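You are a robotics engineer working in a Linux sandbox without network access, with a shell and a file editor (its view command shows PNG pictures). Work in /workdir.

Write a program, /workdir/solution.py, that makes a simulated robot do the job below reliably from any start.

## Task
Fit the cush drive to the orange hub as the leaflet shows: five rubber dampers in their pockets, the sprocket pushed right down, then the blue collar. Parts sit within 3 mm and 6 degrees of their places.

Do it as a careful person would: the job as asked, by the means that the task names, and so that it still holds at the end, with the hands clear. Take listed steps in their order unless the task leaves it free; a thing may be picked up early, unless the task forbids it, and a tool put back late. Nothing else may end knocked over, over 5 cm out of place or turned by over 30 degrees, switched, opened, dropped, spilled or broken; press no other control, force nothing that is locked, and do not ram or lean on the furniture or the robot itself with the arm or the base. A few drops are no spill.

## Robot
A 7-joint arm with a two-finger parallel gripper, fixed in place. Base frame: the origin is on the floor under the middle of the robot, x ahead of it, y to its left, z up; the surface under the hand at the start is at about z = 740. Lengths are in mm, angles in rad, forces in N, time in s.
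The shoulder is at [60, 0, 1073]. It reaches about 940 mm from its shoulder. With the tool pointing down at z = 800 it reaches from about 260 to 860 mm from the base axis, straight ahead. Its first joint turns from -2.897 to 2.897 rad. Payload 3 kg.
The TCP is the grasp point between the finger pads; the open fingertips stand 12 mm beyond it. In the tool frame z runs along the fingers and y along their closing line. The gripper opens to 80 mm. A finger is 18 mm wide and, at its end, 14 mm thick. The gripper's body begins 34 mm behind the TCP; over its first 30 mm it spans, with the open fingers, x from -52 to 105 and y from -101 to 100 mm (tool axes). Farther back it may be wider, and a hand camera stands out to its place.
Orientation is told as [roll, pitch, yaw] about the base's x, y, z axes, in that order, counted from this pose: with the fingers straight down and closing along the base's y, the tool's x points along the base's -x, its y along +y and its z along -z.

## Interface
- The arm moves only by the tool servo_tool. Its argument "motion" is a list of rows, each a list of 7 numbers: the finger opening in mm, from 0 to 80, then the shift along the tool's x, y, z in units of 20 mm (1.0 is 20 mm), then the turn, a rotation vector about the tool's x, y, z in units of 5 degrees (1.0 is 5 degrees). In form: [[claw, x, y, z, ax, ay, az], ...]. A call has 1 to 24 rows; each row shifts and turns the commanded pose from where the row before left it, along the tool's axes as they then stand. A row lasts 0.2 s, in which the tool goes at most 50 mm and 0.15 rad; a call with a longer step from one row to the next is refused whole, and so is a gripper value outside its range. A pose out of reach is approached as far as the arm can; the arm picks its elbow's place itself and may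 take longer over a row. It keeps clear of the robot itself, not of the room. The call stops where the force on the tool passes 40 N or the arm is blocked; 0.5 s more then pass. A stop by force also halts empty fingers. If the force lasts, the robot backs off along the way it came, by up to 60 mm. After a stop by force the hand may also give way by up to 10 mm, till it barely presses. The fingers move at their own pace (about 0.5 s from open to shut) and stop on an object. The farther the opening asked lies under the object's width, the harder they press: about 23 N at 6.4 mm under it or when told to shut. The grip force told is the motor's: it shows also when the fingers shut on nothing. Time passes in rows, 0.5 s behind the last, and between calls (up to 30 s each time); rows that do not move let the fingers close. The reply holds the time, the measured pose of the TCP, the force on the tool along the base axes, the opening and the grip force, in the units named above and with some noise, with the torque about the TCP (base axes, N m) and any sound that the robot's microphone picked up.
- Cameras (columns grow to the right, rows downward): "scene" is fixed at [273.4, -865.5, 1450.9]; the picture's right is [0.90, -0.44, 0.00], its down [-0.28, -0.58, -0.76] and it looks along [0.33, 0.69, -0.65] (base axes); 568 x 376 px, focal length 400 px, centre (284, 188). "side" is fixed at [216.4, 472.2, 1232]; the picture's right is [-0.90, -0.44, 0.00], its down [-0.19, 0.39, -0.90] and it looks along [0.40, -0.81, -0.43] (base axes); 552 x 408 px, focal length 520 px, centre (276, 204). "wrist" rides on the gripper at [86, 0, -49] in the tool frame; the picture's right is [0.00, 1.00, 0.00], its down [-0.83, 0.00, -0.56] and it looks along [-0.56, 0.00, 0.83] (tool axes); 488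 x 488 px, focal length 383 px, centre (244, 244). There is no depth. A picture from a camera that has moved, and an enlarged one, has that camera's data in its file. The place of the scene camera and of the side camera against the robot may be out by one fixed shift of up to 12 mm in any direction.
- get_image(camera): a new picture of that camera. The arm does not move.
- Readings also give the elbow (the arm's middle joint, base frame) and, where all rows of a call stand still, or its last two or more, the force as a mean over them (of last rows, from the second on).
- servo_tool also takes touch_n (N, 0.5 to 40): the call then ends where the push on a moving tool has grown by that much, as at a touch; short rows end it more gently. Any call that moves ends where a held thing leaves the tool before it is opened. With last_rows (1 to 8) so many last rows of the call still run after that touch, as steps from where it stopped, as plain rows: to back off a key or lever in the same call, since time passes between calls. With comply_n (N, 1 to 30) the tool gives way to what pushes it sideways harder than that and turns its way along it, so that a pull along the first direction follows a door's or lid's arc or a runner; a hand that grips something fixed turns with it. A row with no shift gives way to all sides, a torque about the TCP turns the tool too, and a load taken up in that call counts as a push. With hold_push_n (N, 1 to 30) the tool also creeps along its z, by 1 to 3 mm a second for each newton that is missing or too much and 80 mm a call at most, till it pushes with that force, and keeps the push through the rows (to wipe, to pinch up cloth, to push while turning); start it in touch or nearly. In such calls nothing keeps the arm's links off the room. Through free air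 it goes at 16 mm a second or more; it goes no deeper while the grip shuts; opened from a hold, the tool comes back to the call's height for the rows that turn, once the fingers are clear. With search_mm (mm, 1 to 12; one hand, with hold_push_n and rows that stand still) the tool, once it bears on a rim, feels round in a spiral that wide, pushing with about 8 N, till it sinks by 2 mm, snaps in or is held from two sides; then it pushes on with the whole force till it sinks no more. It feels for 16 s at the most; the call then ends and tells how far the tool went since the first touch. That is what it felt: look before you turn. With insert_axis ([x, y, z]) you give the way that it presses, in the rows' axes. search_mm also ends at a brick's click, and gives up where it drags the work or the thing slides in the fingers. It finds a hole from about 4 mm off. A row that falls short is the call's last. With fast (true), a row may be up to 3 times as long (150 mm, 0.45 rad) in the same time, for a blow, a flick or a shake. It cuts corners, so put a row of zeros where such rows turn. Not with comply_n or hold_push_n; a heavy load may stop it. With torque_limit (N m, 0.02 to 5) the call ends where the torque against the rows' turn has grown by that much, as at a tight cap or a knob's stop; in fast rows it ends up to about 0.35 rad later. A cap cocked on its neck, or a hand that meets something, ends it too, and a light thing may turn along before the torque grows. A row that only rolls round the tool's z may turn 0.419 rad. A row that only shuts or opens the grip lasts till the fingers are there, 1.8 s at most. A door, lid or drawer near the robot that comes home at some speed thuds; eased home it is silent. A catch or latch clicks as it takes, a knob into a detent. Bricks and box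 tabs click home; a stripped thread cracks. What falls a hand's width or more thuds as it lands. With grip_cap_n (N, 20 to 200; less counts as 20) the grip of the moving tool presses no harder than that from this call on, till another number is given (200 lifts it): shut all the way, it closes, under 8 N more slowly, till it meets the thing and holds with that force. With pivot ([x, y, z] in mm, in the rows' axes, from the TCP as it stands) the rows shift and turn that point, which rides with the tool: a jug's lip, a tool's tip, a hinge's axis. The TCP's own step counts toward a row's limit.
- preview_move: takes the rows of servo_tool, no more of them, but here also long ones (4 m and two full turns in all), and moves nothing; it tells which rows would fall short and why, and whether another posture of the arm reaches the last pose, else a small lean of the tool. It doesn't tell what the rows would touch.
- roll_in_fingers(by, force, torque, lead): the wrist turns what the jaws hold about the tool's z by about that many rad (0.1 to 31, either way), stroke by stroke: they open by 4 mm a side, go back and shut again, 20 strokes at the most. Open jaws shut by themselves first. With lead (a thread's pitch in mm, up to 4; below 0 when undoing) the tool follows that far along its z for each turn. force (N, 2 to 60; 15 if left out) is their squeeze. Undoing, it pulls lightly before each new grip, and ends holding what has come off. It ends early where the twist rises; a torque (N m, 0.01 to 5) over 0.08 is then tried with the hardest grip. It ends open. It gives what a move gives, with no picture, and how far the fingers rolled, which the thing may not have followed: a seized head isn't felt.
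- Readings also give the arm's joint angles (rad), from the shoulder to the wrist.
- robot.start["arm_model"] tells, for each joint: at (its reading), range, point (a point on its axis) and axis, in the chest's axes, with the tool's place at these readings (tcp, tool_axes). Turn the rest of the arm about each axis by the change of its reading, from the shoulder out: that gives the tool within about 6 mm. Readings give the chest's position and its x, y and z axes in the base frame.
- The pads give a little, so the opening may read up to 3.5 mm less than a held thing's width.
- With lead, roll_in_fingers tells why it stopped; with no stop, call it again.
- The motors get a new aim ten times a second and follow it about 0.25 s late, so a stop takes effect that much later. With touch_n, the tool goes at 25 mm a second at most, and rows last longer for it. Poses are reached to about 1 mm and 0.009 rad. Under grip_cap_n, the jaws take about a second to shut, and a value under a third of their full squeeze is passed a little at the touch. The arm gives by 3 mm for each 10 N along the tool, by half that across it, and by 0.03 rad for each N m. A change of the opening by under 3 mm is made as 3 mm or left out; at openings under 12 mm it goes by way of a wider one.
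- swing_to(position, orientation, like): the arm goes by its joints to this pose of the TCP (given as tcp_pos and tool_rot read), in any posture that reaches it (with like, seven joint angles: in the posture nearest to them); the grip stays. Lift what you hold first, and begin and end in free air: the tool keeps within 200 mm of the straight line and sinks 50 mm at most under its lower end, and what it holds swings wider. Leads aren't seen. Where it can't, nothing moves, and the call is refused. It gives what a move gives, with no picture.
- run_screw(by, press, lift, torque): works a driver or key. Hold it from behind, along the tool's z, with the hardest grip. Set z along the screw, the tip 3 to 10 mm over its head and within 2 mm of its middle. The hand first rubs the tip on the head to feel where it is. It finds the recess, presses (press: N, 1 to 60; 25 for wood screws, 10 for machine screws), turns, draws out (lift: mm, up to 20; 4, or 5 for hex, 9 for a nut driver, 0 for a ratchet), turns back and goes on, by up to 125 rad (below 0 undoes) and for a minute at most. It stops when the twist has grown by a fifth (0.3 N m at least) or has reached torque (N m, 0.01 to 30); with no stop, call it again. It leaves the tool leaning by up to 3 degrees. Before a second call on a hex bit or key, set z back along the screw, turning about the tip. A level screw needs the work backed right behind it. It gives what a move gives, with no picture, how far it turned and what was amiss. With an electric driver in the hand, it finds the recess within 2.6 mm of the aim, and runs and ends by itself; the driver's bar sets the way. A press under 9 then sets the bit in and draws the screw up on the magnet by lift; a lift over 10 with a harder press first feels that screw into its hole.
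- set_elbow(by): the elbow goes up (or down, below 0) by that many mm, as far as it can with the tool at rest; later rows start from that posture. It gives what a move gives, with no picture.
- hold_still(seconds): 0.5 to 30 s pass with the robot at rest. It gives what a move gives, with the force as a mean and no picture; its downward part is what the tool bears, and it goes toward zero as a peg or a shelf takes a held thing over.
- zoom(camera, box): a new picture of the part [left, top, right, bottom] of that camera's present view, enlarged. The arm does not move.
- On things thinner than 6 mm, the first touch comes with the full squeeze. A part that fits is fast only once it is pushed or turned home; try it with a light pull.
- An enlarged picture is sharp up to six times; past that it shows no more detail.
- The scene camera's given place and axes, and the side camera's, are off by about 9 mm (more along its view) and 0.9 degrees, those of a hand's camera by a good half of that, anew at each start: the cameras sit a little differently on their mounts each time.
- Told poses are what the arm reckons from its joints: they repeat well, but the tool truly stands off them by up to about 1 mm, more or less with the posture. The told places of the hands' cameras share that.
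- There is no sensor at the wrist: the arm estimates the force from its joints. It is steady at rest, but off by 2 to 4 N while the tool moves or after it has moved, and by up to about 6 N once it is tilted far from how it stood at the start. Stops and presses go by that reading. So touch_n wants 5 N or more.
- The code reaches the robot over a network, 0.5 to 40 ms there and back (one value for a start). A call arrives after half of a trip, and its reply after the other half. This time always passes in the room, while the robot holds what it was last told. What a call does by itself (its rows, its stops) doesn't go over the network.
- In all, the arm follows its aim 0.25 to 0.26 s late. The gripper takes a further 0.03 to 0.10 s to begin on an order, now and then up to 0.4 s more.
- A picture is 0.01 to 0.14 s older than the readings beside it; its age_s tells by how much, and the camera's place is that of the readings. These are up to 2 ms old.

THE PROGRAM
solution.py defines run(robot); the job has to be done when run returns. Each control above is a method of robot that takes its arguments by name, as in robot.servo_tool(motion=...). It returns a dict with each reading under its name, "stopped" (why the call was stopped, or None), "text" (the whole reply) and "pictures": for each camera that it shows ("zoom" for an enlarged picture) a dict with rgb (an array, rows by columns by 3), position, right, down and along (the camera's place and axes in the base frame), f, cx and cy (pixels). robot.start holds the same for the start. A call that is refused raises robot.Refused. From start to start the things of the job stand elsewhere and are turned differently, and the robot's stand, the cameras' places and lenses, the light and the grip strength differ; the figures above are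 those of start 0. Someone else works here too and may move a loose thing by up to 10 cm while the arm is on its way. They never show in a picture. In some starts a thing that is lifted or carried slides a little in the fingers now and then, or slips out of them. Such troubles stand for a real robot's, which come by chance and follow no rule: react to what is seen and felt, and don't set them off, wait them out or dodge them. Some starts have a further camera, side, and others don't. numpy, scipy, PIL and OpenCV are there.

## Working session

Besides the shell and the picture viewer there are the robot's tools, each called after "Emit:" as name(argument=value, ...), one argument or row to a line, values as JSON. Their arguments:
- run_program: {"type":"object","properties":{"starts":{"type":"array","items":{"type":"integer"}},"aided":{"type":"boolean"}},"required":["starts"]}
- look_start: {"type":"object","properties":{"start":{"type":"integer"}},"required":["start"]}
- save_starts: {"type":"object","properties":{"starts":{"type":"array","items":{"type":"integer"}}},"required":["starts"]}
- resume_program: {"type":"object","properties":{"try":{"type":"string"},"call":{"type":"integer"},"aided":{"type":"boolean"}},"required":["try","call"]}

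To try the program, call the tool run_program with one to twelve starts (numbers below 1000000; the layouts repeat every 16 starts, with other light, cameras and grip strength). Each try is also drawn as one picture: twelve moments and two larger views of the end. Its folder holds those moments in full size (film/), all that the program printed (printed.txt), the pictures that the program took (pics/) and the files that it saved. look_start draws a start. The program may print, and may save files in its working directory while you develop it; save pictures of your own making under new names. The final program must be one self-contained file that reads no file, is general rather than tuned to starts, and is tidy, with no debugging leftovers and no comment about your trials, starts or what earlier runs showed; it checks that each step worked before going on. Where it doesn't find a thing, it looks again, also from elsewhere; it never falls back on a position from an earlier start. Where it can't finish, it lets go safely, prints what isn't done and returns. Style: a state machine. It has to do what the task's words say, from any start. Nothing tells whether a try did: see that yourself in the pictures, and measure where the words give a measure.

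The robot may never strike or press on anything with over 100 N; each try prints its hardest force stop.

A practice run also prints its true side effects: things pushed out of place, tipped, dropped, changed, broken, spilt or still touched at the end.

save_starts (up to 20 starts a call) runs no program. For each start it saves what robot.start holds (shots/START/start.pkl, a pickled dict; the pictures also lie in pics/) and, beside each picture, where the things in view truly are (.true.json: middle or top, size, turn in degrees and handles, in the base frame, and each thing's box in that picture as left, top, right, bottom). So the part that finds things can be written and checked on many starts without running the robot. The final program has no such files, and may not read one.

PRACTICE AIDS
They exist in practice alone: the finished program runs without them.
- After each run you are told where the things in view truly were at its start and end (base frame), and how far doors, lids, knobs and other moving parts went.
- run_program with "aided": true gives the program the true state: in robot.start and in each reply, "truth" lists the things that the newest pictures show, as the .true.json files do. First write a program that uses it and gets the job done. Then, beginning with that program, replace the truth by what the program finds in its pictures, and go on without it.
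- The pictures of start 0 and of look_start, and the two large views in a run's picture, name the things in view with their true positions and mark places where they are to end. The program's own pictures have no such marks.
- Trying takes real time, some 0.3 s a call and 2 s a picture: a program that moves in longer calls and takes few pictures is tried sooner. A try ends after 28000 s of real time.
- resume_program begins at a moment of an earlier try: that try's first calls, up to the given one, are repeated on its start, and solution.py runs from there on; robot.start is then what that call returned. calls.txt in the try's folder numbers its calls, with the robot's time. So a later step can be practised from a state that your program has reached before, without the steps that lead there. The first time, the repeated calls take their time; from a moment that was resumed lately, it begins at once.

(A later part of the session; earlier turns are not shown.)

Emit:
run_program(
  starts=[5,6,7,8,9,10,11,12],
  aided=true,
)

```text
start 5: the program ran to its end; ended at 335 s after 221 calls; force stops 0; side effects: none; picture: runs/012_start5/film.png
truly, at the start (base frame, mm): rubber damper middle [399.0, 239.0, 754.0], turned -148.0 degrees; rubber damper middle [408.0, 461.0, 754.0], turned -123.0 degrees; rubber damper middle [324.0, 434.0, 754.0], turned 48.0 degrees; rubber damper middle [279.0, 571.0, 754.0], turned -97.0 degrees; rubber damper middle [573.0, 532.0, 754.0], turned 68.0 degrees; sprocket flange middle [684.0, 307.0, 768.0], turned 59.0 degrees; axle collar middle [583.0, 137.0, 749.0], turned 123.0 degrees
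truly, at the end (base frame, mm): rubber damper middle [530.0, 427.0, 818.0], turned 81.0 degrees; rubber damper middle [491.0, 349.0, 818.0], turned -135.0 degrees; rubber damper middle [482.0, 402.0, 818.0], turned 153.0 degrees; rubber damper middle [544.0, 341.0, 818.0], turned -63.0 degrees; rubber damper middle [569.0, 389.0, 818.0], turned 9.0 degrees; sprocket flange middle [523.0, 382.0, 837.0], turned 171.0 degrees; axle collar middle [523.0, 382.0, 874.0], turned 168.0 degrees; leaflet middle [757.0, 637.0, 873.0], turned -37.0 degrees
8] y118.4 t0.3 | true [523.0, 382.0, 925.0] y173.0 t0 d [ 1.6 -0.   6.3 -0.2  0.3 -1.2]
   seat [522.5 381.2 809. ] y117.0 t0.0
[carry] #181 t282 j3=-0.47 j6=0.77 j7=1.23 o49.5
   held sup0.93 vis0.92 [522.8 381.5 931.8] y116.8 t0.2 | true [523.0, 382.0, 932.0] y171.0 t0 d [ 0. -0. -0.  0. -0. -0.]
   hub refit sup0.00 vis0.00 [0. 0. 0. 0. 0. 0.]
   seat [522.5 381.2 809. ] y117.0 t0.0
[insert] #183 t283 j3=-0.47 j6=0.79 j7=1.27 o49.5
      #186 t290 24rows {'touch_n': 15} -> [522.8, 381.5, 886.5] F[0.6, 1.0, -3.2] o49.5 g36  
      #187 t291 5rows {'touch_n': 15} -> [522.5, 381.2, 871.9] F[-0.1, 1.0, -3.9] o49.5 g36  
[press] #189 t293 j3=-0.42 j6=0.61 j7=1.25 o61.5
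      #192 t297 7rows {'touch_n': 7} -> [522.4, 381.0, 876.7] F[-0.7, 0.0, 1.5] o27.4 g0 stopped in row 7: the force on the tool changed by as much as was aske 
      #193 t300 12rows {'hold_push_n': 20} -> [522.6, 381.4, 876.7] F[-6.1, -4.1, 19.1] o28.1 g2  
   stops [-0.8 -0.8 -1.  -0.8 -0.9 -0.3]
[inspect] #196 t304 j3=-0.33 j6=0.88 j7=1.10 o79.7
   plan collar [582.7 135.1 748.8] y0.0 t0.0 w 32 direct True r540 yaw-0.78 lean-5 eff0.1 cpu0.5
[approach] #197 t304 j3=-0.33 j6=0.88 j7=1.10 o79.7
   plan collar [582.2 136.9 748.4] y-0.0 t0.0 | true [583.0, 137.0, 749.0] y123.0 t0 w 32 direct True r540 yaw-0.78 lean-5 eff0.1 cpu0.4
[grasp] #199 t306 j3=-0.36 j6=0.62 j7=0.49 o51.9
      #202 t311 9rows {'touch_n': 8} -> [582.2, 136.4, 755.5] F[-0.4, 1.2, 0.5] o51.9 g0  
   held sup1.00 vis0.41 [581.1 136.4 789. ] y0.0 t1.0 | true [582.0, 136.0, 789.0] y123.0 t0 d [ 0.1 -0.4 -0.8 -0.  -1.  -0. ]
[carry] #205 t314 j3=-0.31 j6=0.57 j7=0.46 o30.9
   held sup1.00 vis0.43 [521.2 382.1 913.2] y44.7 t0.7 | true [522.0, 382.0, 913.0] y168.0 t1 d [ 0.3  0.1 -0.2 -0.8 -0.1 -0.1]
   hub refit sup0.00 vis0.00 [0. 0. 0. 0. 0. 0.]
   seat [522.5 381.2 865. ] y45.0 t0.0
[insert] #207 t317 j3=-0.20 j6=0.93 j7=0.33 o30.9
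      #210 t321 12rows {'touch_n': 10} -> [522.9, 381.4, 880.3] F[0.1, 0.8, 1.1] o30.9 g37  
[press] #212 t323 j3=-0.19 j6=0.90 j7=0.33 o52.0
      #215 t327 8rows {'touch_n': 7} -> [522.9, 381.2, 894.9] F[0.2, -0.1, 0.4] o24.0 g0 stopped in row 8: the force on the tool changed by as much as was aske 
      #216 t330 12rows {'hold_push_n': 20} -> [523.1, 381.4, 894.7] F[-2.8, -3.2, 19.5] o24.0 g0  
   stops [-0.8 -0.8 -1.  -0.8 -0.9 -0.3 -0.3]
[inspect] #219 t334 j3=-0.20 j6=0.93 j7=0.39 o79.7
[finish] #220 t334 j3=-0.20 j6=0.93 j7=0.39 o79.7
The cush drive is fitted.
calls 221 real 169 sim 334.9

start 6: the program ran to its end; ended at 274 s after 186 calls; force stops 0; side effects: none; picture: runs/012_start6/film.png
truly, at the start (base frame, mm): rubber damper middle [446.0, -28.0, 754.0], turned 13.0 degrees; rubber damper middle [593.0, 53.0, 754.0], turned 104.0 degrees; rubber damper middle [413.0, 75.0, 754.0], turned 47.0 degrees; rubber damper middle [561.0, 223.0, 754.0], turned -174.0 degrees; rubber damper middle [732.0, 63.0, 754.0], turned 162.0 degrees; sprocket flange middle [682.0, -289.0, 768.0], turned 39.0 degrees; axle collar middle [528.0, -358.0, 749.0], turned -94.0 degrees
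truly, at the end (base frame, mm): rubber damper middle [627.0, -73.0, 818.0], turned 36.0 degrees; rubber damper middle [575.0, -56.0, 818.0], turned 108.0 degrees; rubber damper middle [575.0, -144.0, 818.0], turned -108.0 degrees; rubber damper middle [544.0, -100.0, 818.0], turned 179.0 degrees; rubber damper middle [627.0, -127.0, 818.0], turned -36.0 degrees; sprocket flange middle [590.0, -100.0, 837.0], turned -18.0 degrees; axle collar middle [590.0, -100.0, 874.0], turned -95.0 degrees; leaflet middle [932.0, -75.0, 873.0], turned -93.0 degrees
0.5 -288.9  808.3] y57.2 t0.1 | true [681.0, -289.0, 808.0] y39.0 t0 d [-0.4 -0.1 -0.2  0.  -0.2 -0. ]
[carry] #146 t217 j3=-0.22 j6=0.93 j7=-0.27 o49.6
   held sup0.95 vis0.84 [ 589.2 -100.2  932. ] y0.4 t0.1 | true [590.0, -100.0, 931.0] y-17.0 t0 d [-0. -0.  0.  0.  0.  0.]
   hub refit sup0.00 vis0.00 [0. 0. 0. 0. 0. 0.]
   seat [ 589.5 -100.2  809.4] y-0.0 t0.0
[insert] #148 t221 j3=-0.30 j6=0.86 j7=0.94 o49.6
      #151 t228 24rows {'touch_n': 15} -> [589.6, -100.5, 880.6] F[1.0, 6.4, -0.6] o49.6 g29  
      #152 t229 5rows {'touch_n': 15} -> [590.1, -100.4, 865.6] F[1.8, 4.5, 0.1] o49.6 g29  
[press] #154 t232 j3=-0.28 j6=0.69 j7=0.88 o61.9
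      #157 t236 8rows {'touch_n': 7} -> [589.9, -101.1, 877.0] F[0.9, 1.9, 1.6] o26.9 g0 stopped in row 8: the force on the tool changed by as much as was aske 
      #158 t238 12rows {'hold_push_n': 20} -> [590.5, -100.8, 876.9] F[-0.7, 0.8, 20.8] o27.5 g2  
   stops [-1.3 -1.3 -1.1 -1.2 -1.4 -0.5]
[inspect] #161 t242 j3=-0.34 j6=0.81 j7=1.04 o79.6
   plan collar [ 526.6 -359.4  748.7] y-0.0 t0.1 w 32 direct True r589 yaw-1.18 lean-0 eff0.1 cpu0.5
[approach] #162 t242 j3=-0.34 j6=0.81 j7=1.04 o79.6
   plan collar [ 527.5 -357.7  749.3] y0.0 t0.0 | true [528.0, -358.0, 749.0] y-94.0 t0 w 32 direct True r589 yaw-1.18 lean-0 eff0.1 cpu0.4
[grasp] #164 t245 j3=-0.42 j6=0.61 j7=0.93 o51.7
      #167 t249 9rows {'touch_n': 8} -> [528.7, -358.1, 757.1] F[0.7, 1.7, 1.2] o51.7 g0  
   held sup1.00 vis0.61 [ 528.2 -357.1  788.8] y-0.0 t0.4 | true [529.0, -357.0, 788.0] y-95.0 t0 d [ 0.2  1.2 -0.4 -0.4 -0.4 -0. ]
[carry] #170 t252 j3=-0.38 j6=0.56 j7=0.90 o30.9
   held sup1.00 vis0.60 [ 589.2 -100.1  914.2] y0.3 t0.5 | true [590.0, -100.0, 914.0] y-95.0 t1 d [ 0.2 -0.  -0.1  0.5  0.3  0. ]
   hub refit sup0.00 vis0.00 [0. 0. 0. 0. 0. 0.]
   seat [ 589.5 -100.2  865.4] y-0.0 t0.0
[insert] #172 t256 j3=-0.39 j6=0.70 j7=1.54 o30.9
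      #175 t260 13rows {'touch_n': 10} -> [589.6, -100.2, 881.8] F[-0.1, 1.0, 2.5] o30.9 g29  
[press] #177 t263 j3=-0.39 j6=0.65 j7=1.54 o52.0
      #180 t266 7rows {'touch_n': 7} -> [590.1, -100.1, 895.0] F[1.1, 0.7, 0.7] o24.1 g0 stopped in row 7: the force on the tool changed by as much as was aske 
      #181 t269 12rows {'hold_push_n': 20} -> [590.5, -100.2, 894.9] F[-3.7, 4.0, 22.0] o24.8 g2  
   stops [-1.3 -1.3 -1.1 -1.2 -1.4 -0.5 -0.5]
[inspect] #184 t273 j3=-0.41 j6=0.86 j7=1.62 o79.9
[finish] #185 t273 j3=-0.41 j6=0.86 j7=1.62 o79.9
The cush drive is fitted.
calls 186 real 139 sim 274.2

start 7: the program ran to its end; ended at 297 s after 203 calls; force stops 0; side effects: none; picture: runs/012_start7/film.png
truly, at the start (base frame, mm): rubber damper middle [511.0, -42.0, 754.0], turned -93.0 degrees; rubber damper middle [624.0, -41.0, 754.0], turned 67.0 degrees; rubber damper middle [462.0, 65.0, 754.0], turned 60.0 degrees; rubber damper middle [554.0, 67.0, 754.0], turned 25.0 degrees; rubber damper middle [685.0, 90.0, 754.0], turned 169.0 degrees; sprocket flange middle [645.0, -362.0, 768.0], turned -15.0 degrees; axle collar middle [468.0, -455.0, 749.0], turned -142.0 degrees
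truly, at the end (base frame, mm): rubber damper middle [544.0, -150.0, 818.0], turned -180.0 degrees; rubber damper middle [627.0, -124.0, 818.0], turned 36.0 degrees; rubber damper middle [576.0, -107.0, 818.0], turned 108.0 degrees; rubber damper middle [575.0, -194.0, 818.0], turned -108.0 degrees; rubber damper middle [627.0, -177.0, 818.0], turned -36.0 degrees; sprocket flange middle [590.0, -150.0, 837.0], turned -18.0 degrees; axle collar middle [590.0, -150.0, 874.0], turned -142.0 degrees; leaflet middle [911.0, -31.0, 873.0], turned -98.0 degrees
1.8  808.1] y3.6 t0.1 | true [645.0, -362.0, 808.0] y-15.0 t0 d [ 0.5  0.2  0.4  0.  -0.1 -0.2]
[carry] #162 t241 j3=-0.37 j6=0.82 j7=-0.50 o49.6
   held sup0.91 vis0.65 [ 590.  -151.   932.3] y0.0 t0.3 | true [590.0, -151.0, 932.0] y-18.0 t0 d [-0.  0.  0. -0.  0.  0.]
   hub refit sup0.00 vis0.00 [0. 0. 0. 0. 0. 0.]
   seat [ 590.4 -150.3  809.1] y0.0 t0.0
[insert] #164 t244 j3=-0.40 j6=0.82 j7=-0.02 o49.6
      #167 t250 24rows {'touch_n': 15} -> [590.9, -149.9, 879.2] F[0.7, 0.4, -2.2] o49.6 g38  
      #168 t252 5rows {'touch_n': 15} -> [591.0, -150.2, 864.7] F[1.3, -0.3, -2.1] o49.6 g38  
[press] #170 t254 j3=-0.40 j6=0.64 j7=-0.11 o61.9
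      #173 t257 8rows {'touch_n': 7} -> [590.8, -150.4, 877.3] F[0.5, 0.8, 0.3] o26.9 g0 stopped in row 8: the force on the tool changed by as much as was aske 
      #174 t260 12rows {'hold_push_n': 20} -> [590.9, -150.4, 877.2] F[-6.7, 2.7, 20.6] o26.9 g0  
   stops [-0.8 -0.5 -0.8 -0.7 -0.6  0.1]
[inspect] #177 t264 j3=-0.44 j6=0.83 j7=-0.01 o79.9
   plan collar [ 466.5 -456.3  748.7] y-0.0 t0.1 w 32 direct True r611 yaw0.06 lean-0 eff0.0 cpu0.5
[approach] #178 t264 j3=-0.44 j6=0.83 j7=-0.01 o79.9
   plan collar [ 468.1 -455.2  748.7] y0.0 t0.0 | true [468.0, -455.0, 749.0] y-142.0 t0 w 32 direct True r611 yaw0.05 lean-0 eff0.0 cpu0.4
[grasp] #181 t269 j3=-0.36 j6=0.65 j7=-0.26 o52.0
      #184 t274 9rows {'touch_n': 8} -> [468.0, -454.8, 755.9] F[0.4, 0.0, 1.4] o52.0 g0  
   held sup1.00 vis0.33 [ 468.3 -455.7  788.5] y0.0 t0.4 | true [468.0, -455.0, 789.0] y-142.0 t0 d [-0.   0.2  0.3  0.1  0.4 -0. ]
[carry] #187 t276 j3=-0.33 j6=0.59 j7=-0.28 o30.9
   held sup1.00 vis0.33 [ 590.3 -149.6  912.6] y0.1 t1.5 | true [590.0, -149.0, 914.0] y-141.0 t0 d [-0.1  0.   0.4 -0.1  1.5 -0. ]
   hub refit sup0.00 vis0.00 [0. 0. 0. 0. 0. 0.]
   seat [ 590.4 -150.3  865.1] y0.0 t0.0
[insert] #189 t280 j3=-0.28 j6=0.70 j7=0.45 o30.9
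      #192 t284 12rows {'touch_n': 10} -> [590.0, -149.8, 881.4] F[1.3, -0.2, 1.1] o30.9 g38  
[press] #194 t286 j3=-0.28 j6=0.62 j7=0.46 o52.0
      #197 t290 8rows {'touch_n': 7} -> [590.9, -150.1, 895.3] F[0.9, -0.7, 0.7] o24.1 g0 stopped in row 8: the force on the tool changed by as much as was aske 
      #198 t292 12rows {'hold_push_n': 20} -> [591.4, -150.1, 895.1] F[-3.0, 1.5, 19.5] o24.1 g1  
   stops [-0.8 -0.5 -0.8 -0.7 -0.6  0.1  0. ]
[inspect] #201 t296 j3=-0.28 j6=0.87 j7=0.48 o79.9
[finish] #202 t296 j3=-0.28 j6=0.87 j7=0.48 o79.9
The cush drive is fitted.
calls 203 real 147 sim 297.2

start 8: the program ran to its end; ended at 534 s after 464 calls; force stops 0; side effects: cush damper is still touched; picture: runs/012_start8/film.png
truly, at the start (base frame, mm): rubber damper middle [560.0, 341.0, 754.0], turned -131.0 degrees; rubber damper middle [572.0, 445.0, 754.0], turned -167.0 degrees; rubber damper middle [384.0, 449.0, 754.0], turned -140.0 degrees; rubber damper middle [492.0, 674.0, 754.0], turned 47.0 degrees; rubber damper middle [592.0, 603.0, 754.0], turned -147.0 degrees; sprocket flange middle [622.0, 191.0, 768.0], turned 152.0 degrees; axle collar middle [784.0, 82.0, 749.0], turned 22.0 degrees
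truly, at the end (base frame, mm): rubber damper middle [560.0, 341.0, 754.0], turned -131.0 degrees; rubber damper middle [572.0, 445.0, 754.0], turned -167.0 degrees; rubber damper middle [624.0, 403.0, 918.0], turned 153.0 degrees; rubber damper middle [492.0, 674.0, 754.0], turned 47.0 degrees; rubber damper middle [624.0, 404.0, 818.0], turned 153.0 degrees; sprocket flange middle [622.0, 191.0, 768.0], turned 152.0 degrees; axle collar middle [784.0, 82.0, 749.0], turned 22.0 degrees; leaflet middle [805.0, 648.0, 873.0], turned -35.0 degrees
1  0.   0.  -0.1]
   seat [622.7 403.3 808.9] y152.8 t0.0
[insert] #436 t503 j3=-0.03 j6=0.91 j7=1.15 o66.9
      #439 t506 7rows {'touch_n': 8} -> [615.2, 407.4, 866.0] F[-1.9, -2.7, 2.0] o66.9 g23 stopped in row 4: the force on the tool changed by as much as was aske 
[carry] #440 t508 j3=-0.03 j6=0.91 j7=1.17 o66.9
   held sup0.99 vis0.84 [624.2 403.7 922.7] y152.6 t0.0 | true [625.0, 404.0, 918.0] y153.0 t0 d [ 0. -0. -0. -0.  0. -0.]
   hub refit sup0.90 vis0.82 [-0.9  0.2 -0.2  0.   0.  -0. ]
   seat [623.2 403.6 808.8] y152.8 t0.0
[insert] #442 t509 j3=-0.03 j6=0.92 j7=1.16 o66.9
      #445 t513 7rows {'touch_n': 8} -> [615.4, 406.0, 865.9] F[-2.9, -1.5, -0.1] o66.9 g23 stopped in row 4: the force on the tool changed by as much as was aske 
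[carry] #446 t515 j3=-0.03 j6=0.91 j7=1.15 o66.9
   held sup0.99 vis0.84 [624.2 403.  922.3] y152.7 t0.1 | true [625.0, 403.0, 918.0] y153.0 t0 d [-0.  -0.   0.  -0.1 -0.1 -0.1]
   hub refit sup0.89 vis0.82 [-0.9 -0.  -0.   0.  -0.  -0.1]
   seat [623.2 403.5 808.9] y152.7 t0.0
[insert] #448 t515 j3=-0.03 j6=0.92 j7=1.16 o66.9
      #451 t519 7rows {'touch_n': 8} -> [616.9, 408.9, 866.0] F[-2.6, -1.5, 1.8] o66.9 g23 stopped in row 4: the force on the tool changed by as much as was aske 
[carry] #452 t521 j3=-0.03 j6=0.92 j7=1.18 o66.9
   held sup0.98 vis0.84 [624.2 402.8 922.5] y152.7 t0.2 | true [625.0, 403.0, 918.0] y153.0 t0 d [-0.1 -0.  -0.  -0.  -0.2 -0. ]
   hub refit sup0.89 vis0.83 [-1.4  0.1 -0.   0.   0.  -0.1]
   seat [622.7 403.5 808.9] y152.8 t0.0
[insert] #454 t522 j3=-0.03 j6=0.92 j7=1.16 o66.9
      #457 t525 7rows {'touch_n': 8} -> [616.1, 407.0, 866.0] F[-3.1, -2.4, 1.3] o66.9 g22 stopped in row 4: the force on the tool changed by as much as was aske 
[carry] #458 t527 j3=-0.02 j6=0.91 j7=1.15 o66.9
   held sup0.99 vis0.84 [623.8 403.8 922.4] y153.1 t0.4 | true [625.0, 404.0, 918.0] y153.0 t0 d [0.1 0.  0.  0.  0.1 0.1]
   hub refit sup0.89 vis0.82 [-1.6 -0.3 -0.1  0.   0.  -0. ]
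   seat [622.6 403.1 808.9] y152.8 t0.0
[insert] #460 t528 j3=-0.02 j6=0.92 j7=1.15 o66.9
      #463 t532 7rows {'touch_n': 8} -> [615.5, 406.9, 866.1] F[-2.5, -1.1, -0.1] o66.9 g23 stopped in row 4: the force on the tool changed by as much as was aske 
[carry] #464 t534 j3=-0.03 j6=0.92 j7=1.16 o66.9
   seat [624.1 403.4 808.9] y152.8 t0.0
[set_aside] #464 t534 j3=-0.03 j6=0.92 j7=1.16 o66.9
[give_up] #464 t534 j3=-0.03 j6=0.92 j7=1.16 o66.9
Not fitted: 5 x damper, 1 x sprocket, 1 x collar
calls 464 real 278 sim 533.6

start 9: the program ran to its end; ended at 346 s after 243 calls; force stops 0; side effects: none; picture: runs/012_start9/film.png
truly, at the start (base frame, mm): rubber damper middle [439.0, 295.0, 754.0], turned -101.0 degrees; rubber damper middle [649.0, 438.0, 754.0], turned -114.0 degrees; rubber damper middle [341.0, 393.0, 754.0], turned 80.0 degrees; rubber damper middle [457.0, 561.0, 754.0], turned 42.0 degrees; rubber damper middle [512.0, 458.0, 754.0], turned -168.0 degrees; sprocket flange middle [743.0, 159.0, 768.0], turned 99.0 degrees; axle collar middle [556.0, 175.0, 749.0], turned -4.0 degrees
truly, at the end (base frame, mm): rubber damper middle [561.0, 278.0, 818.0], turned -135.0 degrees; rubber damper middle [601.0, 357.0, 818.0], turned 81.0 degrees; rubber damper middle [639.0, 319.0, 818.0], turned 8.0 degrees; rubber damper middle [615.0, 270.0, 818.0], turned -63.0 degrees; rubber damper middle [553.0, 332.0, 818.0], turned 153.0 degrees; sprocket flange middle [594.0, 311.0, 837.0], turned 99.0 degrees; axle collar middle [594.0, 312.0, 874.0], turned 43.0 degrees; leaflet middle [886.0, 482.0, 873.0], turned -38.0 degrees
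[743.0, 159.0, 808.0] y99.0 t0 d [ 0.2 -0.4 -0.   0.  -0.2  0.1]
[carry] #203 t284 j3=0.21 j6=0.97 j7=0.17 o49.8
   held sup0.89 vis0.64 [594.1 311.4 931.3] y45.0 t0.2 | true [594.0, 312.0, 932.0] y99.0 t0 d [ 0. -0. -0.  0.  0.  0.]
   hub refit sup0.00 vis0.00 [0. 0. 0. 0. 0. 0.]
   seat [594.  311.3 808.6] y45.0 t0.0
[insert] #205 t287 j3=0.32 j6=1.02 j7=0.43 o49.8
      #208 t294 24rows {'touch_n': 15} -> [595.0, 311.6, 877.8] F[-9.0, -3.0, -5.5] o49.8 g42  
      #209 t295 5rows {'touch_n': 15} -> [595.1, 311.7, 864.0] F[-5.1, -3.3, -0.7] o49.8 g42  
[press] #211 t298 j3=0.29 j6=0.86 j7=0.45 o61.8
      #214 t302 7rows {'touch_n': 7} -> [594.5, 311.3, 877.1] F[-2.8, 0.5, 2.8] o26.7 g0 stopped in row 7: the force on the tool changed by as much as was aske 
      #215 t305 12rows {'hold_push_n': 20} -> [594.6, 311.4, 877.1] F[-9.0, -2.9, 20.4] o26.6 g0  
   stops [-0.3 -0.1 -0.1 -0.4 -0.2  0.5]
[inspect] #218 t309 j3=0.30 j6=0.92 j7=0.45 o79.5
   plan collar [555.9 175.7 748.8] y-0.0 t0.0 w 32 direct True r526 yaw0.44 lean-0 eff1.3 cpu3.2
[approach] #219 t309 j3=0.30 j6=0.92 j7=0.45 o79.5
   plan collar [556.1 175.4 748.3] y0.0 t0.0 | true [556.0, 175.0, 749.0] y-4.0 t0 w 32 direct True r526 yaw0.45 lean-5 eff0.1 cpu3.9
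[grasp] #221 t314 j3=0.28 j6=0.48 j7=-0.28 o51.5
      #224 t322 9rows {'touch_n': 8} -> [556.4, 175.8, 755.2] F[-1.7, -0.2, 1.6] o51.5 g0  
   held sup0.95 vis0.53 [555.2 175.  785.2] y-0.0 t1.5 | true [556.0, 175.0, 786.0] y-3.0 t0 d [ 0.   0.4  3.4 -0.7 -1.4 -0.1]
[carry] #227 t325 j3=0.23 j6=0.55 j7=-0.23 o30.7
   held sup0.88 vis0.70 [593.7 311.6 910.6] y44.9 t0.8 | true [594.0, 312.0, 911.0] y42.0 t1 d [-0.6 -0.1  2.9  0.7 -0.4  0.1]
   hub refit sup0.00 vis0.00 [0. 0. 0. 0. 0. 0.]
   seat [594.  311.3 864.6] y45.0 t0.0
[insert] #229 t328 j3=0.42 j6=0.93 j7=-0.79 o30.7
      #232 t333 13rows {'touch_n': 10} -> [593.9, 312.2, 886.4] F[0.2, -0.9, 2.4] o30.7 g42 stopped in row 13: the force on the tool changed by as much as was ask 
[press] #234 t334 j3=0.41 j6=0.90 j7=-0.78 o51.7
      #237 t338 7rows {'touch_n': 7} -> [594.3, 311.0, 895.1] F[-1.7, 0.0, 1.1] o23.7 g0 stopped in row 7: the force on the tool changed by as much as was aske 
      #238 t341 12rows {'hold_push_n': 20} -> [594.5, 311.1, 894.9] F[-5.5, -4.1, 20.1] o24.2 g2  
   stops [-0.3 -0.1 -0.1 -0.4 -0.2  0.5  0.3]
[inspect] #241 t345 j3=0.50 j6=0.94 j7=-0.92 o80.0
[finish] #242 t345 j3=0.50 j6=0.94 j7=-0.92 o80.0
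The cush drive is fitted.
calls 243 real 176 sim 346.1

start 10: the program ran to its end; ended at 190 s after 131 calls; force stops 0; side effects: none; picture: runs/012_start10/film.png
truly, at the start (base frame, mm): rubber damper middle [127.0, 464.0, 754.0], turned 44.0 degrees; rubber damper middle [211.0, 706.0, 754.0], turned 158.0 degrees; rubber damper middle [109.0, 372.0, 754.0], turned 45.0 degrees; rubber damper middle [-11.0, 520.0, 754.0], turned 88.0 degrees; rubber damper middle [33.0, 680.0, 754.0], turned -91.0 degrees; sprocket flange middle [324.0, 394.0, 768.0], turned 17.0 degrees; axle collar middle [633.0, 652.0, 749.0], turned -98.0 degrees
truly, at the end (base frame, mm): rubber damper middle [250.0, 544.0, 818.0], turned -90.0 degrees; rubber damper middle [211.0, 706.0, 754.0], turned 158.0 degrees; rubber damper middle [294.0, 575.0, 818.0], turned -17.0 degrees; rubber damper middle [277.0, 628.0, 818.0], turned 54.0 degrees; rubber damper middle [206.0, 576.0, 818.0], turned -162.0 degrees; sprocket flange middle [324.0, 394.0, 768.0], turned 17.0 degrees; axle collar middle [633.0, 652.0, 749.0], turned -98.0 degrees
 y-145.1 t0.0 w 70.4 direct True r672 yaw-0.25 lean5 eff0.0 cpu0.1
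[approach] #103 t148 j3=-0.12 j6=0.57 j7=-2.92 o80.1
   plan damper [504.8 515.2 753.2] y-145.1 t0.1 | true [504.0, 515.0, 754.0] y-145.0 t0 w 70.4 direct True r672 yaw-0.25 lean5 eff0.0 cpu0.3
[grasp] #106 t154 j3=-0.28 j6=0.63 j7=0.10 o80.1
      #109 t159 9rows {'touch_n': 8} -> [497.0, 509.9, 768.3] F[1.7, 1.1, 1.4] o80.1 g0  
   held sup1.00 vis0.63 [505.1 514.8 792.1] y-145.2 t0.6 | true [505.0, 515.0, 793.0] y-145.0 t0 d [-0.4  0.   0.   0.2 -0.5  0.1]
[carry] #112 t162 j3=-0.26 j6=0.59 j7=0.10 o67.1
   held sup0.98 vis0.50 [249.  543.9 918.9] y-89.4 t0.5 | true [249.0, 544.0, 920.0] y-90.0 t1 d [ 0.  -0.   0.1 -0.2  0.4 -0.3]
   hub refit sup1.00 vis0.26 [-0.1 -0.   0.  -0.   0.  -0. ]
   seat [249.8 544.2 803.6] y-90.0 t0.0
[insert] #114 t164 j3=-0.00 j6=0.66 j7=-0.40 o67.1
      #117 t169 7rows {'touch_n': 8} -> [250.2, 535.2, 844.3] F[1.4, -2.0, -0.4] o67.1 g23  
[press] #119 t170 j3=-0.02 j6=0.48 j7=-0.40 o80.1
      #122 t175 8rows {'touch_n': 7} -> [249.7, 538.5, 845.6] F[-0.3, 0.9, 2.3] o13.9 g0 stopped in row 8: the force on the tool changed by as much as was aske 
      #123 t178 12rows {'hold_push_n': 20} -> [250.1, 538.4, 844.9] F[-2.8, -5.0, 19.5] o13.6 g0  
   stops [ 0.1  0.2 -0.2  0.2]
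[inspect] #126 t181 j3=0.04 j6=0.53 j7=-0.42 o80.1
   plan damper [211.3 706.1 753. ] y158.6 t0.0 w 38 direct False r723 yaw-0.16 lean-15 eff1.1 cpu0.7
[approach] #127 t181 j3=0.04 j6=0.53 j7=-0.42 o80.1
[back_off] #127 t181 j3=0.04 j6=0.53 j7=-0.42 o80.1
   plan damper [211.3 706.1 753. ] y158.6 t0.0 w 38 direct False r723 yaw-0.16 lean-15 eff1.1 cpu0.8
[approach] #128 t183 j3=0.04 j6=0.65 j7=-0.41 o56.1
[back_off] #128 t183 j3=0.04 j6=0.65 j7=-0.41 o56.1
   plan damper [211.3 706.1 753. ] y158.6 t0.0 w 38 direct False r723 yaw-0.16 lean-15 eff1.1 cpu0.7
[approach] #129 t186 j3=0.05 j6=0.78 j7=-0.40 o56.1
[back_off] #129 t186 j3=0.05 j6=0.78 j7=-0.40 o56.1
   plan damper [211.3 706.1 753. ] y158.6 t0.0 w 38 direct False r723 yaw-0.16 lean-15 eff1.1 cpu0.9
[approach] #130 t188 j3=0.06 j6=0.90 j7=-0.39 o56.1
[back_off] #130 t188 j3=0.06 j6=0.90 j7=-0.39 o56.1
   plan damper [211.3 706.1 753. ] y158.6 t0.0 w 38 direct False r723 yaw-0.16 lean-15 eff1.1 cpu0.7
[approach] #131 t190 j3=0.07 j6=1.02 j7=-0.39 o56.1
[back_off] #131 t190 j3=0.07 j6=1.02 j7=-0.39 o56.1
[give_up] #131 t190 j3=0.07 j6=1.02 j7=-0.39 o56.1
Not fitted: 1 x damper, 1 x sprocket, 1 x collar
calls 131 real 100 sim 189.8

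start 11: the program ran to its end; ended at 429 s after 241 calls; force stops 0; side effects: none; picture: runs/012_start11/film.png
truly, at the start (base frame, mm): rubber damper middle [547.0, 253.0, 754.0], turned -53.0 degrees; rubber damper middle [574.0, 461.0, 754.0], turned -153.0 degrees; rubber damper middle [447.0, 464.0, 754.0], turned -13.0 degrees; rubber damper middle [442.0, 623.0, 754.0], turned 32.0 degrees; rubber damper middle [654.0, 491.0, 754.0], turned -135.0 degrees; sprocket flange middle [785.0, 254.0, 768.0], turned -166.0 degrees; axle collar middle [927.0, 32.0, 749.0], turned 115.0 degrees
truly, at the end (base frame, mm): rubber damper middle [547.0, 253.0, 754.0], turned -53.0 degrees; rubber damper middle [651.0, 306.0, 818.0], turned -63.0 degrees; rubber damper middle [588.0, 368.0, 818.0], turned 153.0 degrees; rubber damper middle [597.0, 314.0, 818.0], turned -135.0 degrees; rubber damper middle [674.0, 354.0, 818.0], turned 9.0 degrees; sprocket flange middle [785.0, 254.0, 768.0], turned -166.0 degrees; axle collar middle [927.0, 32.0, 749.0], turned 115.0 degrees
3, 2.5] o66.2 g42  
[press] #153 t238 j3=0.17 j6=1.03 j7=-2.73 o80.0
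      #156 t243 8rows {'touch_n': 7} -> [681.7, 354.6, 845.5] F[0.5, 1.6, 4.3] o13.6 g0 stopped in row 8: the force on the tool changed by as much as was aske 
      #157 t246 12rows {'hold_push_n': 20} -> [682.4, 354.6, 845.0] F[-4.3, -1.5, 20.4] o13.7 g0  
   stops [-0.3 -0.4 -0.7 -0.3]
[inspect] #160 t249 j3=0.21 j6=1.30 j7=-2.74 o80.0
[search] #161 t249 j3=0.21 j6=1.30 j7=-2.74 o80.0
   hub [629.4 346.5 824.3] y44.9 t0.0 mount [-0.2 -3.7 -0.6 -0.4  3.   3.8] leaflet [841.4 450.5 740.3] y30.0 t0.0
      damper [547.8 253.6 753.8] y-53.0 t0.1 from 359
      sprocket [785.1 254.6 768.2] y67.7 t0.0 from 395
      collar [930.6  30.9 748.6] y-0.0 t0.1 from 686
[search] #177 t282 j3=0.14 j6=1.53 j7=-0.16 o80.0
   hub [629.4 346.5 824.3] y44.9 t0.0 mount [-0.2 -3.7 -0.6 -0.4  3.   3.8] leaflet [841.4 450.5 740.3] y30.0 t0.0
      damper [547.5 253.5 753.8] y-53.2 t0.1 from 359
      sprocket [784.9 254.2 768. ] y67.6 t0.0 from 396
      collar [929.6  31.9 748.5] y-0.0 t0.1 from 719
[search] #193 t318 j3=0.15 j6=1.53 j7=-0.16 o80.0
   hub [629.4 346.5 824.3] y44.9 t0.0 mount [-0.2 -3.7 -0.6 -0.4  3.   3.8] leaflet [841.4 450.5 740.3] y30.0 t0.0
      damper [547.8 253.9 753.9] y-53.2 t0.0 from 359
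      sprocket [785.1 254.6 768.5] y67.7 t0.0 from 395
      collar [930.5  32.2 748.7] y0.0 t0.1 from 686
[search] #209 t355 j3=0.17 j6=1.53 j7=-0.15 o80.0
   hub [629.4 346.5 824.3] y44.9 t0.0 mount [-0.2 -3.7 -0.6 -0.4  3.   3.8] leaflet [841.4 450.5 740.3] y30.0 t0.0
      damper [548.3 253.7 753.8] y-53.3 t0.1 from 359
      sprocket [785.5 254.3 768.2] y67.6 t0.0 from 396
      collar [929.7  31.2 748.6] y-0.0 t0.1 from 686
[search] #225 t392 j3=0.18 j6=1.53 j7=-0.15 o80.0
   hub [629.4 346.5 824.3] y44.9 t0.0 mount [-0.2 -3.7 -0.6 -0.4  3.   3.8] leaflet [841.4 450.5 740.3] y30.0 t0.0
      damper [547.6 253.3 753.9] y-53.2 t0.0 from 358
      sprocket [784.8 254.2 768.1] y67.7 t0.1 from 393
      collar [929.7  31.2 748.4] y-0.0 t0.1 from 719
[search] #241 t429 j3=0.21 j6=1.53 j7=-0.14 o80.0
   hub [629.4 346.5 824.3] y44.9 t0.0 mount [-0.2 -3.7 -0.6 -0.4  3.   3.8] leaflet [841.4 450.5 740.3] y30.0 t0.0
      damper [547.6 253.3 753.9] y-53.2 t0.0 from 358
      sprocket [784.8 254.2 768.1] y67.7 t0.1 from 393
      collar [929.7  31.2 748.4] y-0.0 t0.1 from 719
[give_up] #241 t429 j3=0.21 j6=1.53 j7=-0.14 o80.0
Not fitted: 1 x damper, 1 x sprocket, 1 x collar
calls 241 real 255 sim 428.6

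start 12: the program ran to its end; ended at 423 s after 241 calls; force stops 0; side effects: none; picture: runs/012_start12/film.png
truly, at the start (base frame, mm): rubber damper middle [516.0, 133.0, 754.0], turned -74.0 degrees; rubber damper middle [763.0, 124.0, 754.0], turned -98.0 degrees; rubber damper middle [524.0, 275.0, 754.0], turned 100.0 degrees; rubber damper middle [603.0, 236.0, 754.0], turned -6.0 degrees; rubber damper middle [764.0, 341.0, 754.0], turned -28.0 degrees; sprocket flange middle [652.0, -71.0, 768.0], turned -77.0 degrees; axle collar middle [749.0, -265.0, 749.0], turned 25.0 degrees
truly, at the end (base frame, mm): rubber damper middle [516.0, 133.0, 754.0], turned -74.0 degrees; rubber damper middle [677.0, 73.0, 818.0], turned -36.0 degrees; rubber damper middle [626.0, 144.0, 818.0], turned 108.0 degrees; rubber damper middle [537.0, 186.0, 759.0], turned 177.0 degrees; rubber damper middle [626.0, 56.0, 818.0], turned -108.0 degrees; sprocket flange middle [652.0, -71.0, 768.0], turned -77.0 degrees; axle collar middle [749.0, -265.0, 749.0], turned 25.0 degrees; leaflet middle [994.0, 152.0, 873.0], turned -75.0 degrees
  5.8 -1.5  0.3] leaflet [904.5 127.5 739.6] y15.1 t0.0
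      damper [516.7 132.2 753.2] y-73.3 t0.0 from 393
      sprocket [651.9 -71.8 767. ] y12.5 t0.1 from 322
      collar [ 751.8 -268.   747.7] y0.0 t0.1 from 620
[search] #201 t336 j3=-0.04 j6=1.79 j7=-0.20 o79.9
      TILTED rubber damper [537.0, 186.0, 759.0] 177.0 90
      TILTED rubber damper [537.0, 186.0, 759.0] 177.0 90
      TILTED rubber damper [537.0, 186.0, 759.0] 177.0 90
      TILTED rubber damper [537.0, 186.0, 759.0] 177.0 90
      TILTED rubber damper [537.0, 186.0, 759.0] 177.0 90
      TILTED rubber damper [537.0, 186.0, 759.0] 177.0 90
      TILTED rubber damper [537.0, 186.0, 759.0] 177.0 90
      TILTED rubber damper [537.0, 186.0, 759.0] 177.0 90
      TILTED rubber damper [537.0, 186.0, 759.0] 177.0 90
      TILTED rubber damper [537.0, 186.0, 759.0] 177.0 90
   hub [640.5  99.5 823.6] y-0.2 t0.0 mount [10.3  1.7 -1.1  5.8 -1.5  0.3] leaflet [904.5 127.5 739.6] y15.1 t0.0
      damper [517.  132.5 753.2] y-73.4 t0.0 from 393
      sprocket [651.9 -72.  767. ] y12.4 t0.1 from 322
      collar [ 751.2 -267.2  747.8] y0.0 t0.1 from 624
[search] #221 t379 j3=-0.06 j6=1.79 j7=-0.21 o79.9
      TILTED rubber damper [537.0, 186.0, 759.0] 177.0 90
      TILTED rubber damper [537.0, 186.0, 759.0] 177.0 90
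      TILTED rubber damper [537.0, 186.0, 759.0] 177.0 90
      TILTED rubber damper [537.0, 186.0, 759.0] 177.0 90
      TILTED rubber damper [537.0, 186.0, 759.0] 177.0 90
      TILTED rubber damper [537.0, 186.0, 759.0] 177.0 90
      TILTED rubber damper [537.0, 186.0, 759.0] 177.0 90
      TILTED rubber damper [537.0, 186.0, 759.0] 177.0 90
      TILTED rubber damper [537.0, 186.0, 759.0] 177.0 90
      TILTED rubber damper [537.0, 186.0, 759.0] 177.0 90
   hub [640.5  99.5 823.6] y-0.2 t0.0 mount [10.3  1.7 -1.1  5.8 -1.5  0.3] leaflet [904.5 127.5 739.6] y15.1 t0.0
      damper [517.2 132.3 753.2] y-73.4 t0.0 from 393
      sprocket [652.2 -72.  767. ] y12.5 t0.1 from 322
      collar [ 751.3 -267.8  747.8] y0.0 t0.1 from 622
[search] #241 t422 j3=-0.07 j6=1.79 j7=-0.21 o79.9
   hub [640.5  99.5 823.6] y-0.2 t0.0 mount [10.3  1.7 -1.1  5.8 -1.5  0.3] leaflet [904.5 127.5 739.6] y15.1 t0.0
      damper [517.2 132.3 753.2] y-73.4 t0.0 from 393
      sprocket [652.2 -72.  767. ] y12.5 t0.1 from 322
      collar [ 751.3 -267.8  747.8] y0.0 t0.1 from 622
[give_up] #241 t422 j3=-0.07 j6=1.79 j7=-0.21 o79.9
Not fitted: 2 x damper, 1 x sprocket, 1 x collar
calls 241 real 266 sim 422.5
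```

```bash
cd /workdir; head -42 runs/012_start8/printed.txt | cut -c1-200; echo ======; grep -n "held\|after_drop\|^\[\|plan\|thud\|sound" runs/012_start12/printed.txt | sed -n 38,85p | cut -c1-200
```

```text
[find_hub] #0 t0 j3=0.16 j6=1.09 j7=1.41 o80.0
   hubfit sup0.97 vis1.00 [663.3 380.5 826.1] y45.1 t0.3
[survey] #4 t3 j3=-0.42 j6=1.21 j7=0.17 o80.0
[calibrate] #8 t8 j3=-0.26 j6=1.20 j7=0.10 o80.0
   hubfit sup1.00 vis1.00 [663.7 382.4 828.2] y45.2 t0.3
   hubfit sup1.00 vis1.00 [662.8 383.3 827.6] y45.2 t0.5
   hubfit sup1.00 vis1.00 [664.8 380.4 827.2] y45.1 t0.6
   hubfit sup1.00 vis1.00 [666.1 381.3 827.2] y45.4 t0.4
   hubfit sup0.99 vis1.00 [666.4 383.1 827.9] y45.0 t0.6
   calibration error 1.11
   hub [665.  382.4 828.9] y44.8 t0.0 mount [ 0.1  0.9 -0.4 -1.5 -7.9  6.2] leaflet [757.  566.4 744.9] y55.1 t0.0
      damper [383.4 448.2 758.8] y-140.8 t0.0 from 470
      damper [573.2 444.8 758.8] y-167.5 t0.0 from 348
      damper [491.1 676.1 758.4] y46.3 t0.0 from 557
      damper [592.  603.9 758.5] y-147.1 t0.0 from 455
      damper [559.9 341.8 758.7] y-131.1 t0.0 from 330
      sprocket [621.8 191.5 772.2] y26.1 t0.1 from 349
      collar [783.2  82.  753.2] y0.0 t0.0 from 499
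   plan damper [592.  603.9 758.5] y-147.1 t0.0 w 70.4 direct True r796 yaw-0.28 lean15 eff0.0 cpu0.5
[approach] #18 t25 j3=-0.01 j6=0.92 j7=-2.94 o80.0
   plan damper [591.1 601.3 758.5] y-147.1 t0.0 | true [592.0, 603.0, 754.0] y-147.0 t0 w 70.4 direct True r793 yaw-0.28 lean15 eff0.0 cpu0.5
[grasp] #21 t39 j3=-0.44 j6=0.65 j7=0.10 o80.0
      #24 t43 9rows {'touch_n': 8} -> [583.0, 595.9, 773.1] F[-2.4, -1.0, -1.1] o80.0 g0  
   held sup0.99 vis0.83 [591.8 601.4 798.3] y-147.1 t0.0 | true [593.0, 603.0, 794.0] y-147.0 t0 d [ 0.1 -0.2  0.2 -0.1  0.1 -0. ]
[carry] #27 t46 j3=-0.43 j6=0.67 j7=0.10 o66.9
   held sup0.90 vis0.83 [624.2 403.  923.3] y152.7 t0.1 | true [626.0, 402.0, 919.0] y153.0 t0 d [-0.   0.   0.   0.1 -0.1  0.1]
   hub refit sup0.99 vis0.97 [-1.5 -0.5  0.   0.  -0.  -0.1]
   seat [622.7 403.  809. ] y152.7 t0.0
[insert] #30 t50 j3=-0.23 j6=0.80 j7=1.27 o66.9
      #33 t55 9rows {'touch_n': 8} -> [614.2, 408.2, 843.1] F[-1.6, -1.0, -1.9] o66.9 g23  
[press] #35 t56 j3=-0.22 j6=0.66 j7=1.30 o80.0
      #38 t60 7rows {'touch_n': 7} -> [617.7, 406.4, 845.4] F[-1.3, -2.1, 0.4] o14.0 g0  
   stops []
[search] #39 t62 j3=-0.17 j6=0.83 j7=1.21 o14.3
   hub [665.  382.4 828.9] y44.8 t0.0 mount [ 0.1  0.9 -0.4 -1.5 -7.9  6.2] leaflet [757.  566.4 744.9] y55.1 t0.0
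      damper [573.2 444.8 758.8] y-167.5 t0.0 from 348
      damper [559.9 341.8 758.7] y-131.1 t0.0 from 330
      damper [493.8 672.7 758.6] y46.2 t0.0 from 663
      damper [384.  447.8 758.9] y-140.6 t0.0 from 500
      sprocket [621.5 188.5 772.8] y26.0 t0.0 from 482
      collar [782.   77.7 754.4] y-0.0 t0.0 from 620
   plan damper [384.  447.8 758.9] y-140.6 t0.0 w 70.4 direct True r544 yaw-0.26 lean5 eff2.4 cpu0.6
======
70:   plan damper [603.4 235.  752.9] y-6.1 t0.0 | true [603.0, 236.0, 754.0] y-6.0 t0 w 38 direct False r593 yaw4.20 lean25 eff2.0 cpu0.8
71:[grasp] #93 t144 j3=0.45 j6=1.16 j7=-3.64 o55.8
73:   held sup0.80 vis0.43 [603.7 234.4 792.1] y-6.5 t2.0 | true [603.0, 235.0, 794.0] y-6.0 t0 d [ 0.4 -0.2  0.5  1.3  1.5 -0.2]
74:[set_aside] #99 t151 j3=0.43 j6=1.08 j7=-3.63 o35.7
75:   held sup1.00 vis0.59 [475.5 329.2 785.2] y-140.7 t1.9 | true [476.0, 329.0, 786.0] y-141.0 t2 d [-0.7  0.4 -0.5 -1.5 -1.7  0.1]
77:   plan damper [475.5 329.  753.6] y-141.6 t0.0 w 70.4 direct True r521 yaw-0.00 lean5 eff3.8 cpu0.2
78:[approach] #105 t161 j3=0.52 j6=0.54 j7=-2.04 o55.8
79:   plan damper [476.7 328.9 752.9] y-141.7 t0.0 | true [476.0, 329.0, 754.0] y-142.0 t0 w 70.4 direct True r522 yaw0.00 lean5 eff3.8 cpu0.3
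80:[grasp] #107 t165 j3=-0.15 j6=0.35 j7=-0.09 o79.6
82:   held sup1.00 vis0.84 [476.7 329.  793. ] y-141.6 t0.3 | true [476.0, 329.0, 794.0] y-142.0 t0 d [-0.4  0.   0.   0.1 -0.3 -0.1]
83:[carry] #113 t172 j3=-0.14 j6=0.30 j7=-0.13 o66.3
84:      #114 t176 24rows {} -> [590.3, 218.9, 930.5] F[-0.4, -2.6, 0.6] o0.0 g30 stopped in row 15: the held thing left the tool; the commanded pose is ['heard: thud']
85:[after_drop] #114 t176 j3=-0.18 j6=0.73 j7=-1.33 o0.0
86:[search] #116 t179 j3=-0.18 j6=0.86 j7=-1.29 o79.6
93:   plan damper [801.1 206.1 753.1] y-98.5 t0.1 w 70.4 direct True r766 yaw1.16 lean15 eff0.0 cpu0.1
94:[approach] #118 t182 j3=-0.18 j6=1.19 j7=0.07 o79.6
95:   plan damper [799.1 207.2 753. ] y-98.7 t0.1 | true [799.0, 207.0, 754.0] y-99.0 t0 w 70.4 direct True r764 yaw1.16 lean10 eff0.0 cpu0.3
96:[grasp] #120 t185 j3=0.01 j6=0.86 j7=-1.43 o79.6
98:   held sup1.00 vis0.83 [798.9 207.5 792.8] y-98.3 t0.4 | true [799.0, 207.0, 794.0] y-98.0 t0 d [-0.4 -0.3  0.2 -0.1 -0.3 -0.4]
99:[carry] #126 t192 j3=-0.06 j6=0.87 j7=-1.35 o66.3
100:   held sup0.91 vis0.77 [677.2  71.2 915.8] y-32.1 t1.9 | true [677.0, 71.0, 917.0] y-32.0 t2 d [ 0.7  0.6  0.6 -0.5  1.7 -4. ]
103:[insert] #128 t195 j3=0.06 j6=1.03 j7=-2.48 o66.0
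105:[press] #133 t202 j3=0.07 j6=0.93 j7=-2.44 o79.9
109:[inspect] #140 t212 j3=0.10 j6=1.05 j7=-2.47 o79.9
110:[search] #141 t212 j3=0.10 j6=1.05 j7=-2.47 o79.9
125:[search] #161 t252 j3=-0.00 j6=1.80 j7=-0.19 o79.9
140:[search] #181 t293 j3=-0.03 j6=1.79 j7=-0.20 o79.9
155:[search] #201 t336 j3=-0.04 j6=1.79 j7=-0.20 o79.9
170:[search] #221 t379 j3=-0.06 j6=1.79 j7=-0.21 o79.9
185:[search] #241 t422 j3=-0.07 j6=1.79 j7=-0.21 o79.9
190:[give_up] #241 t422 j3=-0.07 j6=1.79 j7=-0.21 o79.9
```

```bash
cd /workdir; for s in 5 6 7 9 10 11 12; do echo == $s; grep "calibration\|^   hub \[" runs/012_start$s/printed.txt | head -2;  grep "held" runs/012_start$s/printed.txt | python3 -c "
import sys,re,numpy as np
for l in sys.stdin:
    d=np.array(l.split(' d ')[1].strip(' []\n').split(),float); sup=float(l.split('sup')[1][:4])
    if np.abs(d[:3]).max()>1.5 or np.abs(d[3:]).max()>2 or sup<.8: print(l.rstrip()[:170])
"; grep -c "^\[set_aside" runs/012_start$s/printed.txt; done
```

```text
== 5
   calibration error 0.28
   hub [522.5 381.2 824.3] y45.0 t0.0 mount [  0.1  -0.3   1.9 -10.    6.7  -3.8] leaflet [698.5 561.2 740.3] y52.7 t0.0
   held sup0.99 vis0.82 [481.1 402.1 918. ] y152.3 t3.2 | true [481.0, 403.0, 918.0] y152.0 t4 d [ 1.4 -0.1  0.7  0.3  3.4  0.8]
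   held sup0.91 vis0.84 [398.6 238.7 792.9] y-148.1 t4.6 | true [399.0, 239.0, 793.0] y-148.0 t4 d [-1.2  0.   0.7 -0.3 -4.3 -0.2]
   held sup0.93 vis0.92 [522.3 381.6 924.8] y118.4 t0.3 | true [523.0, 382.0, 925.0] y173.0 t0 d [ 1.6 -0.   6.3 -0.2  0.3 -1.2]
2
== 6
   calibration error 0.31
   hub [ 589.5 -100.2  824.7] y-0.0 t0.0 mount [ 7.2  0.3 -4.8 -1.8  4.2 12.8] leaflet [837.5 -68.2 740.7] y-3.3 t0.0
0
== 7
   calibration error 0.33
   hub [ 590.4 -150.3  824.4] y0.0 t0.0 mount [-5.1 -4.5  9.6  4.4 -1.4  5.6] leaflet [818.4 -18.3 740.4] y-8.0 t0.0
1
== 9
   calibration error 0.32
   hub [594.  311.3 823.9] y45.0 t0.0 mount [-7.  -3.6  9.2 -3.1 -2.8  1. ] leaflet [830.  407.3 739.9] y52.9 t0.0
3
== 10
   calibration error 0.28
   hub [249.9 590.2 823.6] y18.0 t0.0 mount [-2.8 -1.1  7.6  3.9  5.5  2.6] leaflet [217.9 794.2 739.6] y95.7 t0.0
1
== 11
   calibration error 0.34
   hub [629.4 346.5 824.3] y44.9 t0.0 mount [-0.2 -3.7 -0.6 -0.4  3.   3.8] leaflet [841.4 450.5 740.3] y30.0 t0.0
   held sup0.76 vis0.52 [575.1 460.6 793.7] y-153.3 t1.7 | true [575.0, 461.0, 794.0] y-153.0 t0 d [-0.5  0.2 -0.   0.9 -1.4 -0.2]
2
== 12
   calibration error 0.32
   hub [640.5  99.5 823.6] y-0.2 t0.0 mount [10.3  1.7 -1.1  5.8 -1.5  0.3] leaflet [904.5 127.5 739.6] y15.1 t0.0
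2Traceback (most recent call last):
  File "<string>", line 4, in <module>
    d=np.array(l.split(' d ')[1].strip(' []\n').split(),float); sup=float(l.split('sup')[1][:4])
               ~~~~~~~~~~~~~~^^^
IndexError: list index out of range
Traceback (most recent call last):
  File "<string>", line 4, in <module>
    d=np.array(l.split(' d ')[1].strip(' []\n').split(),float); sup=float(l.split('sup')[1][:4])
               ~~~~~~~~~~~~~~^^^
IndexError: list index out of range
```

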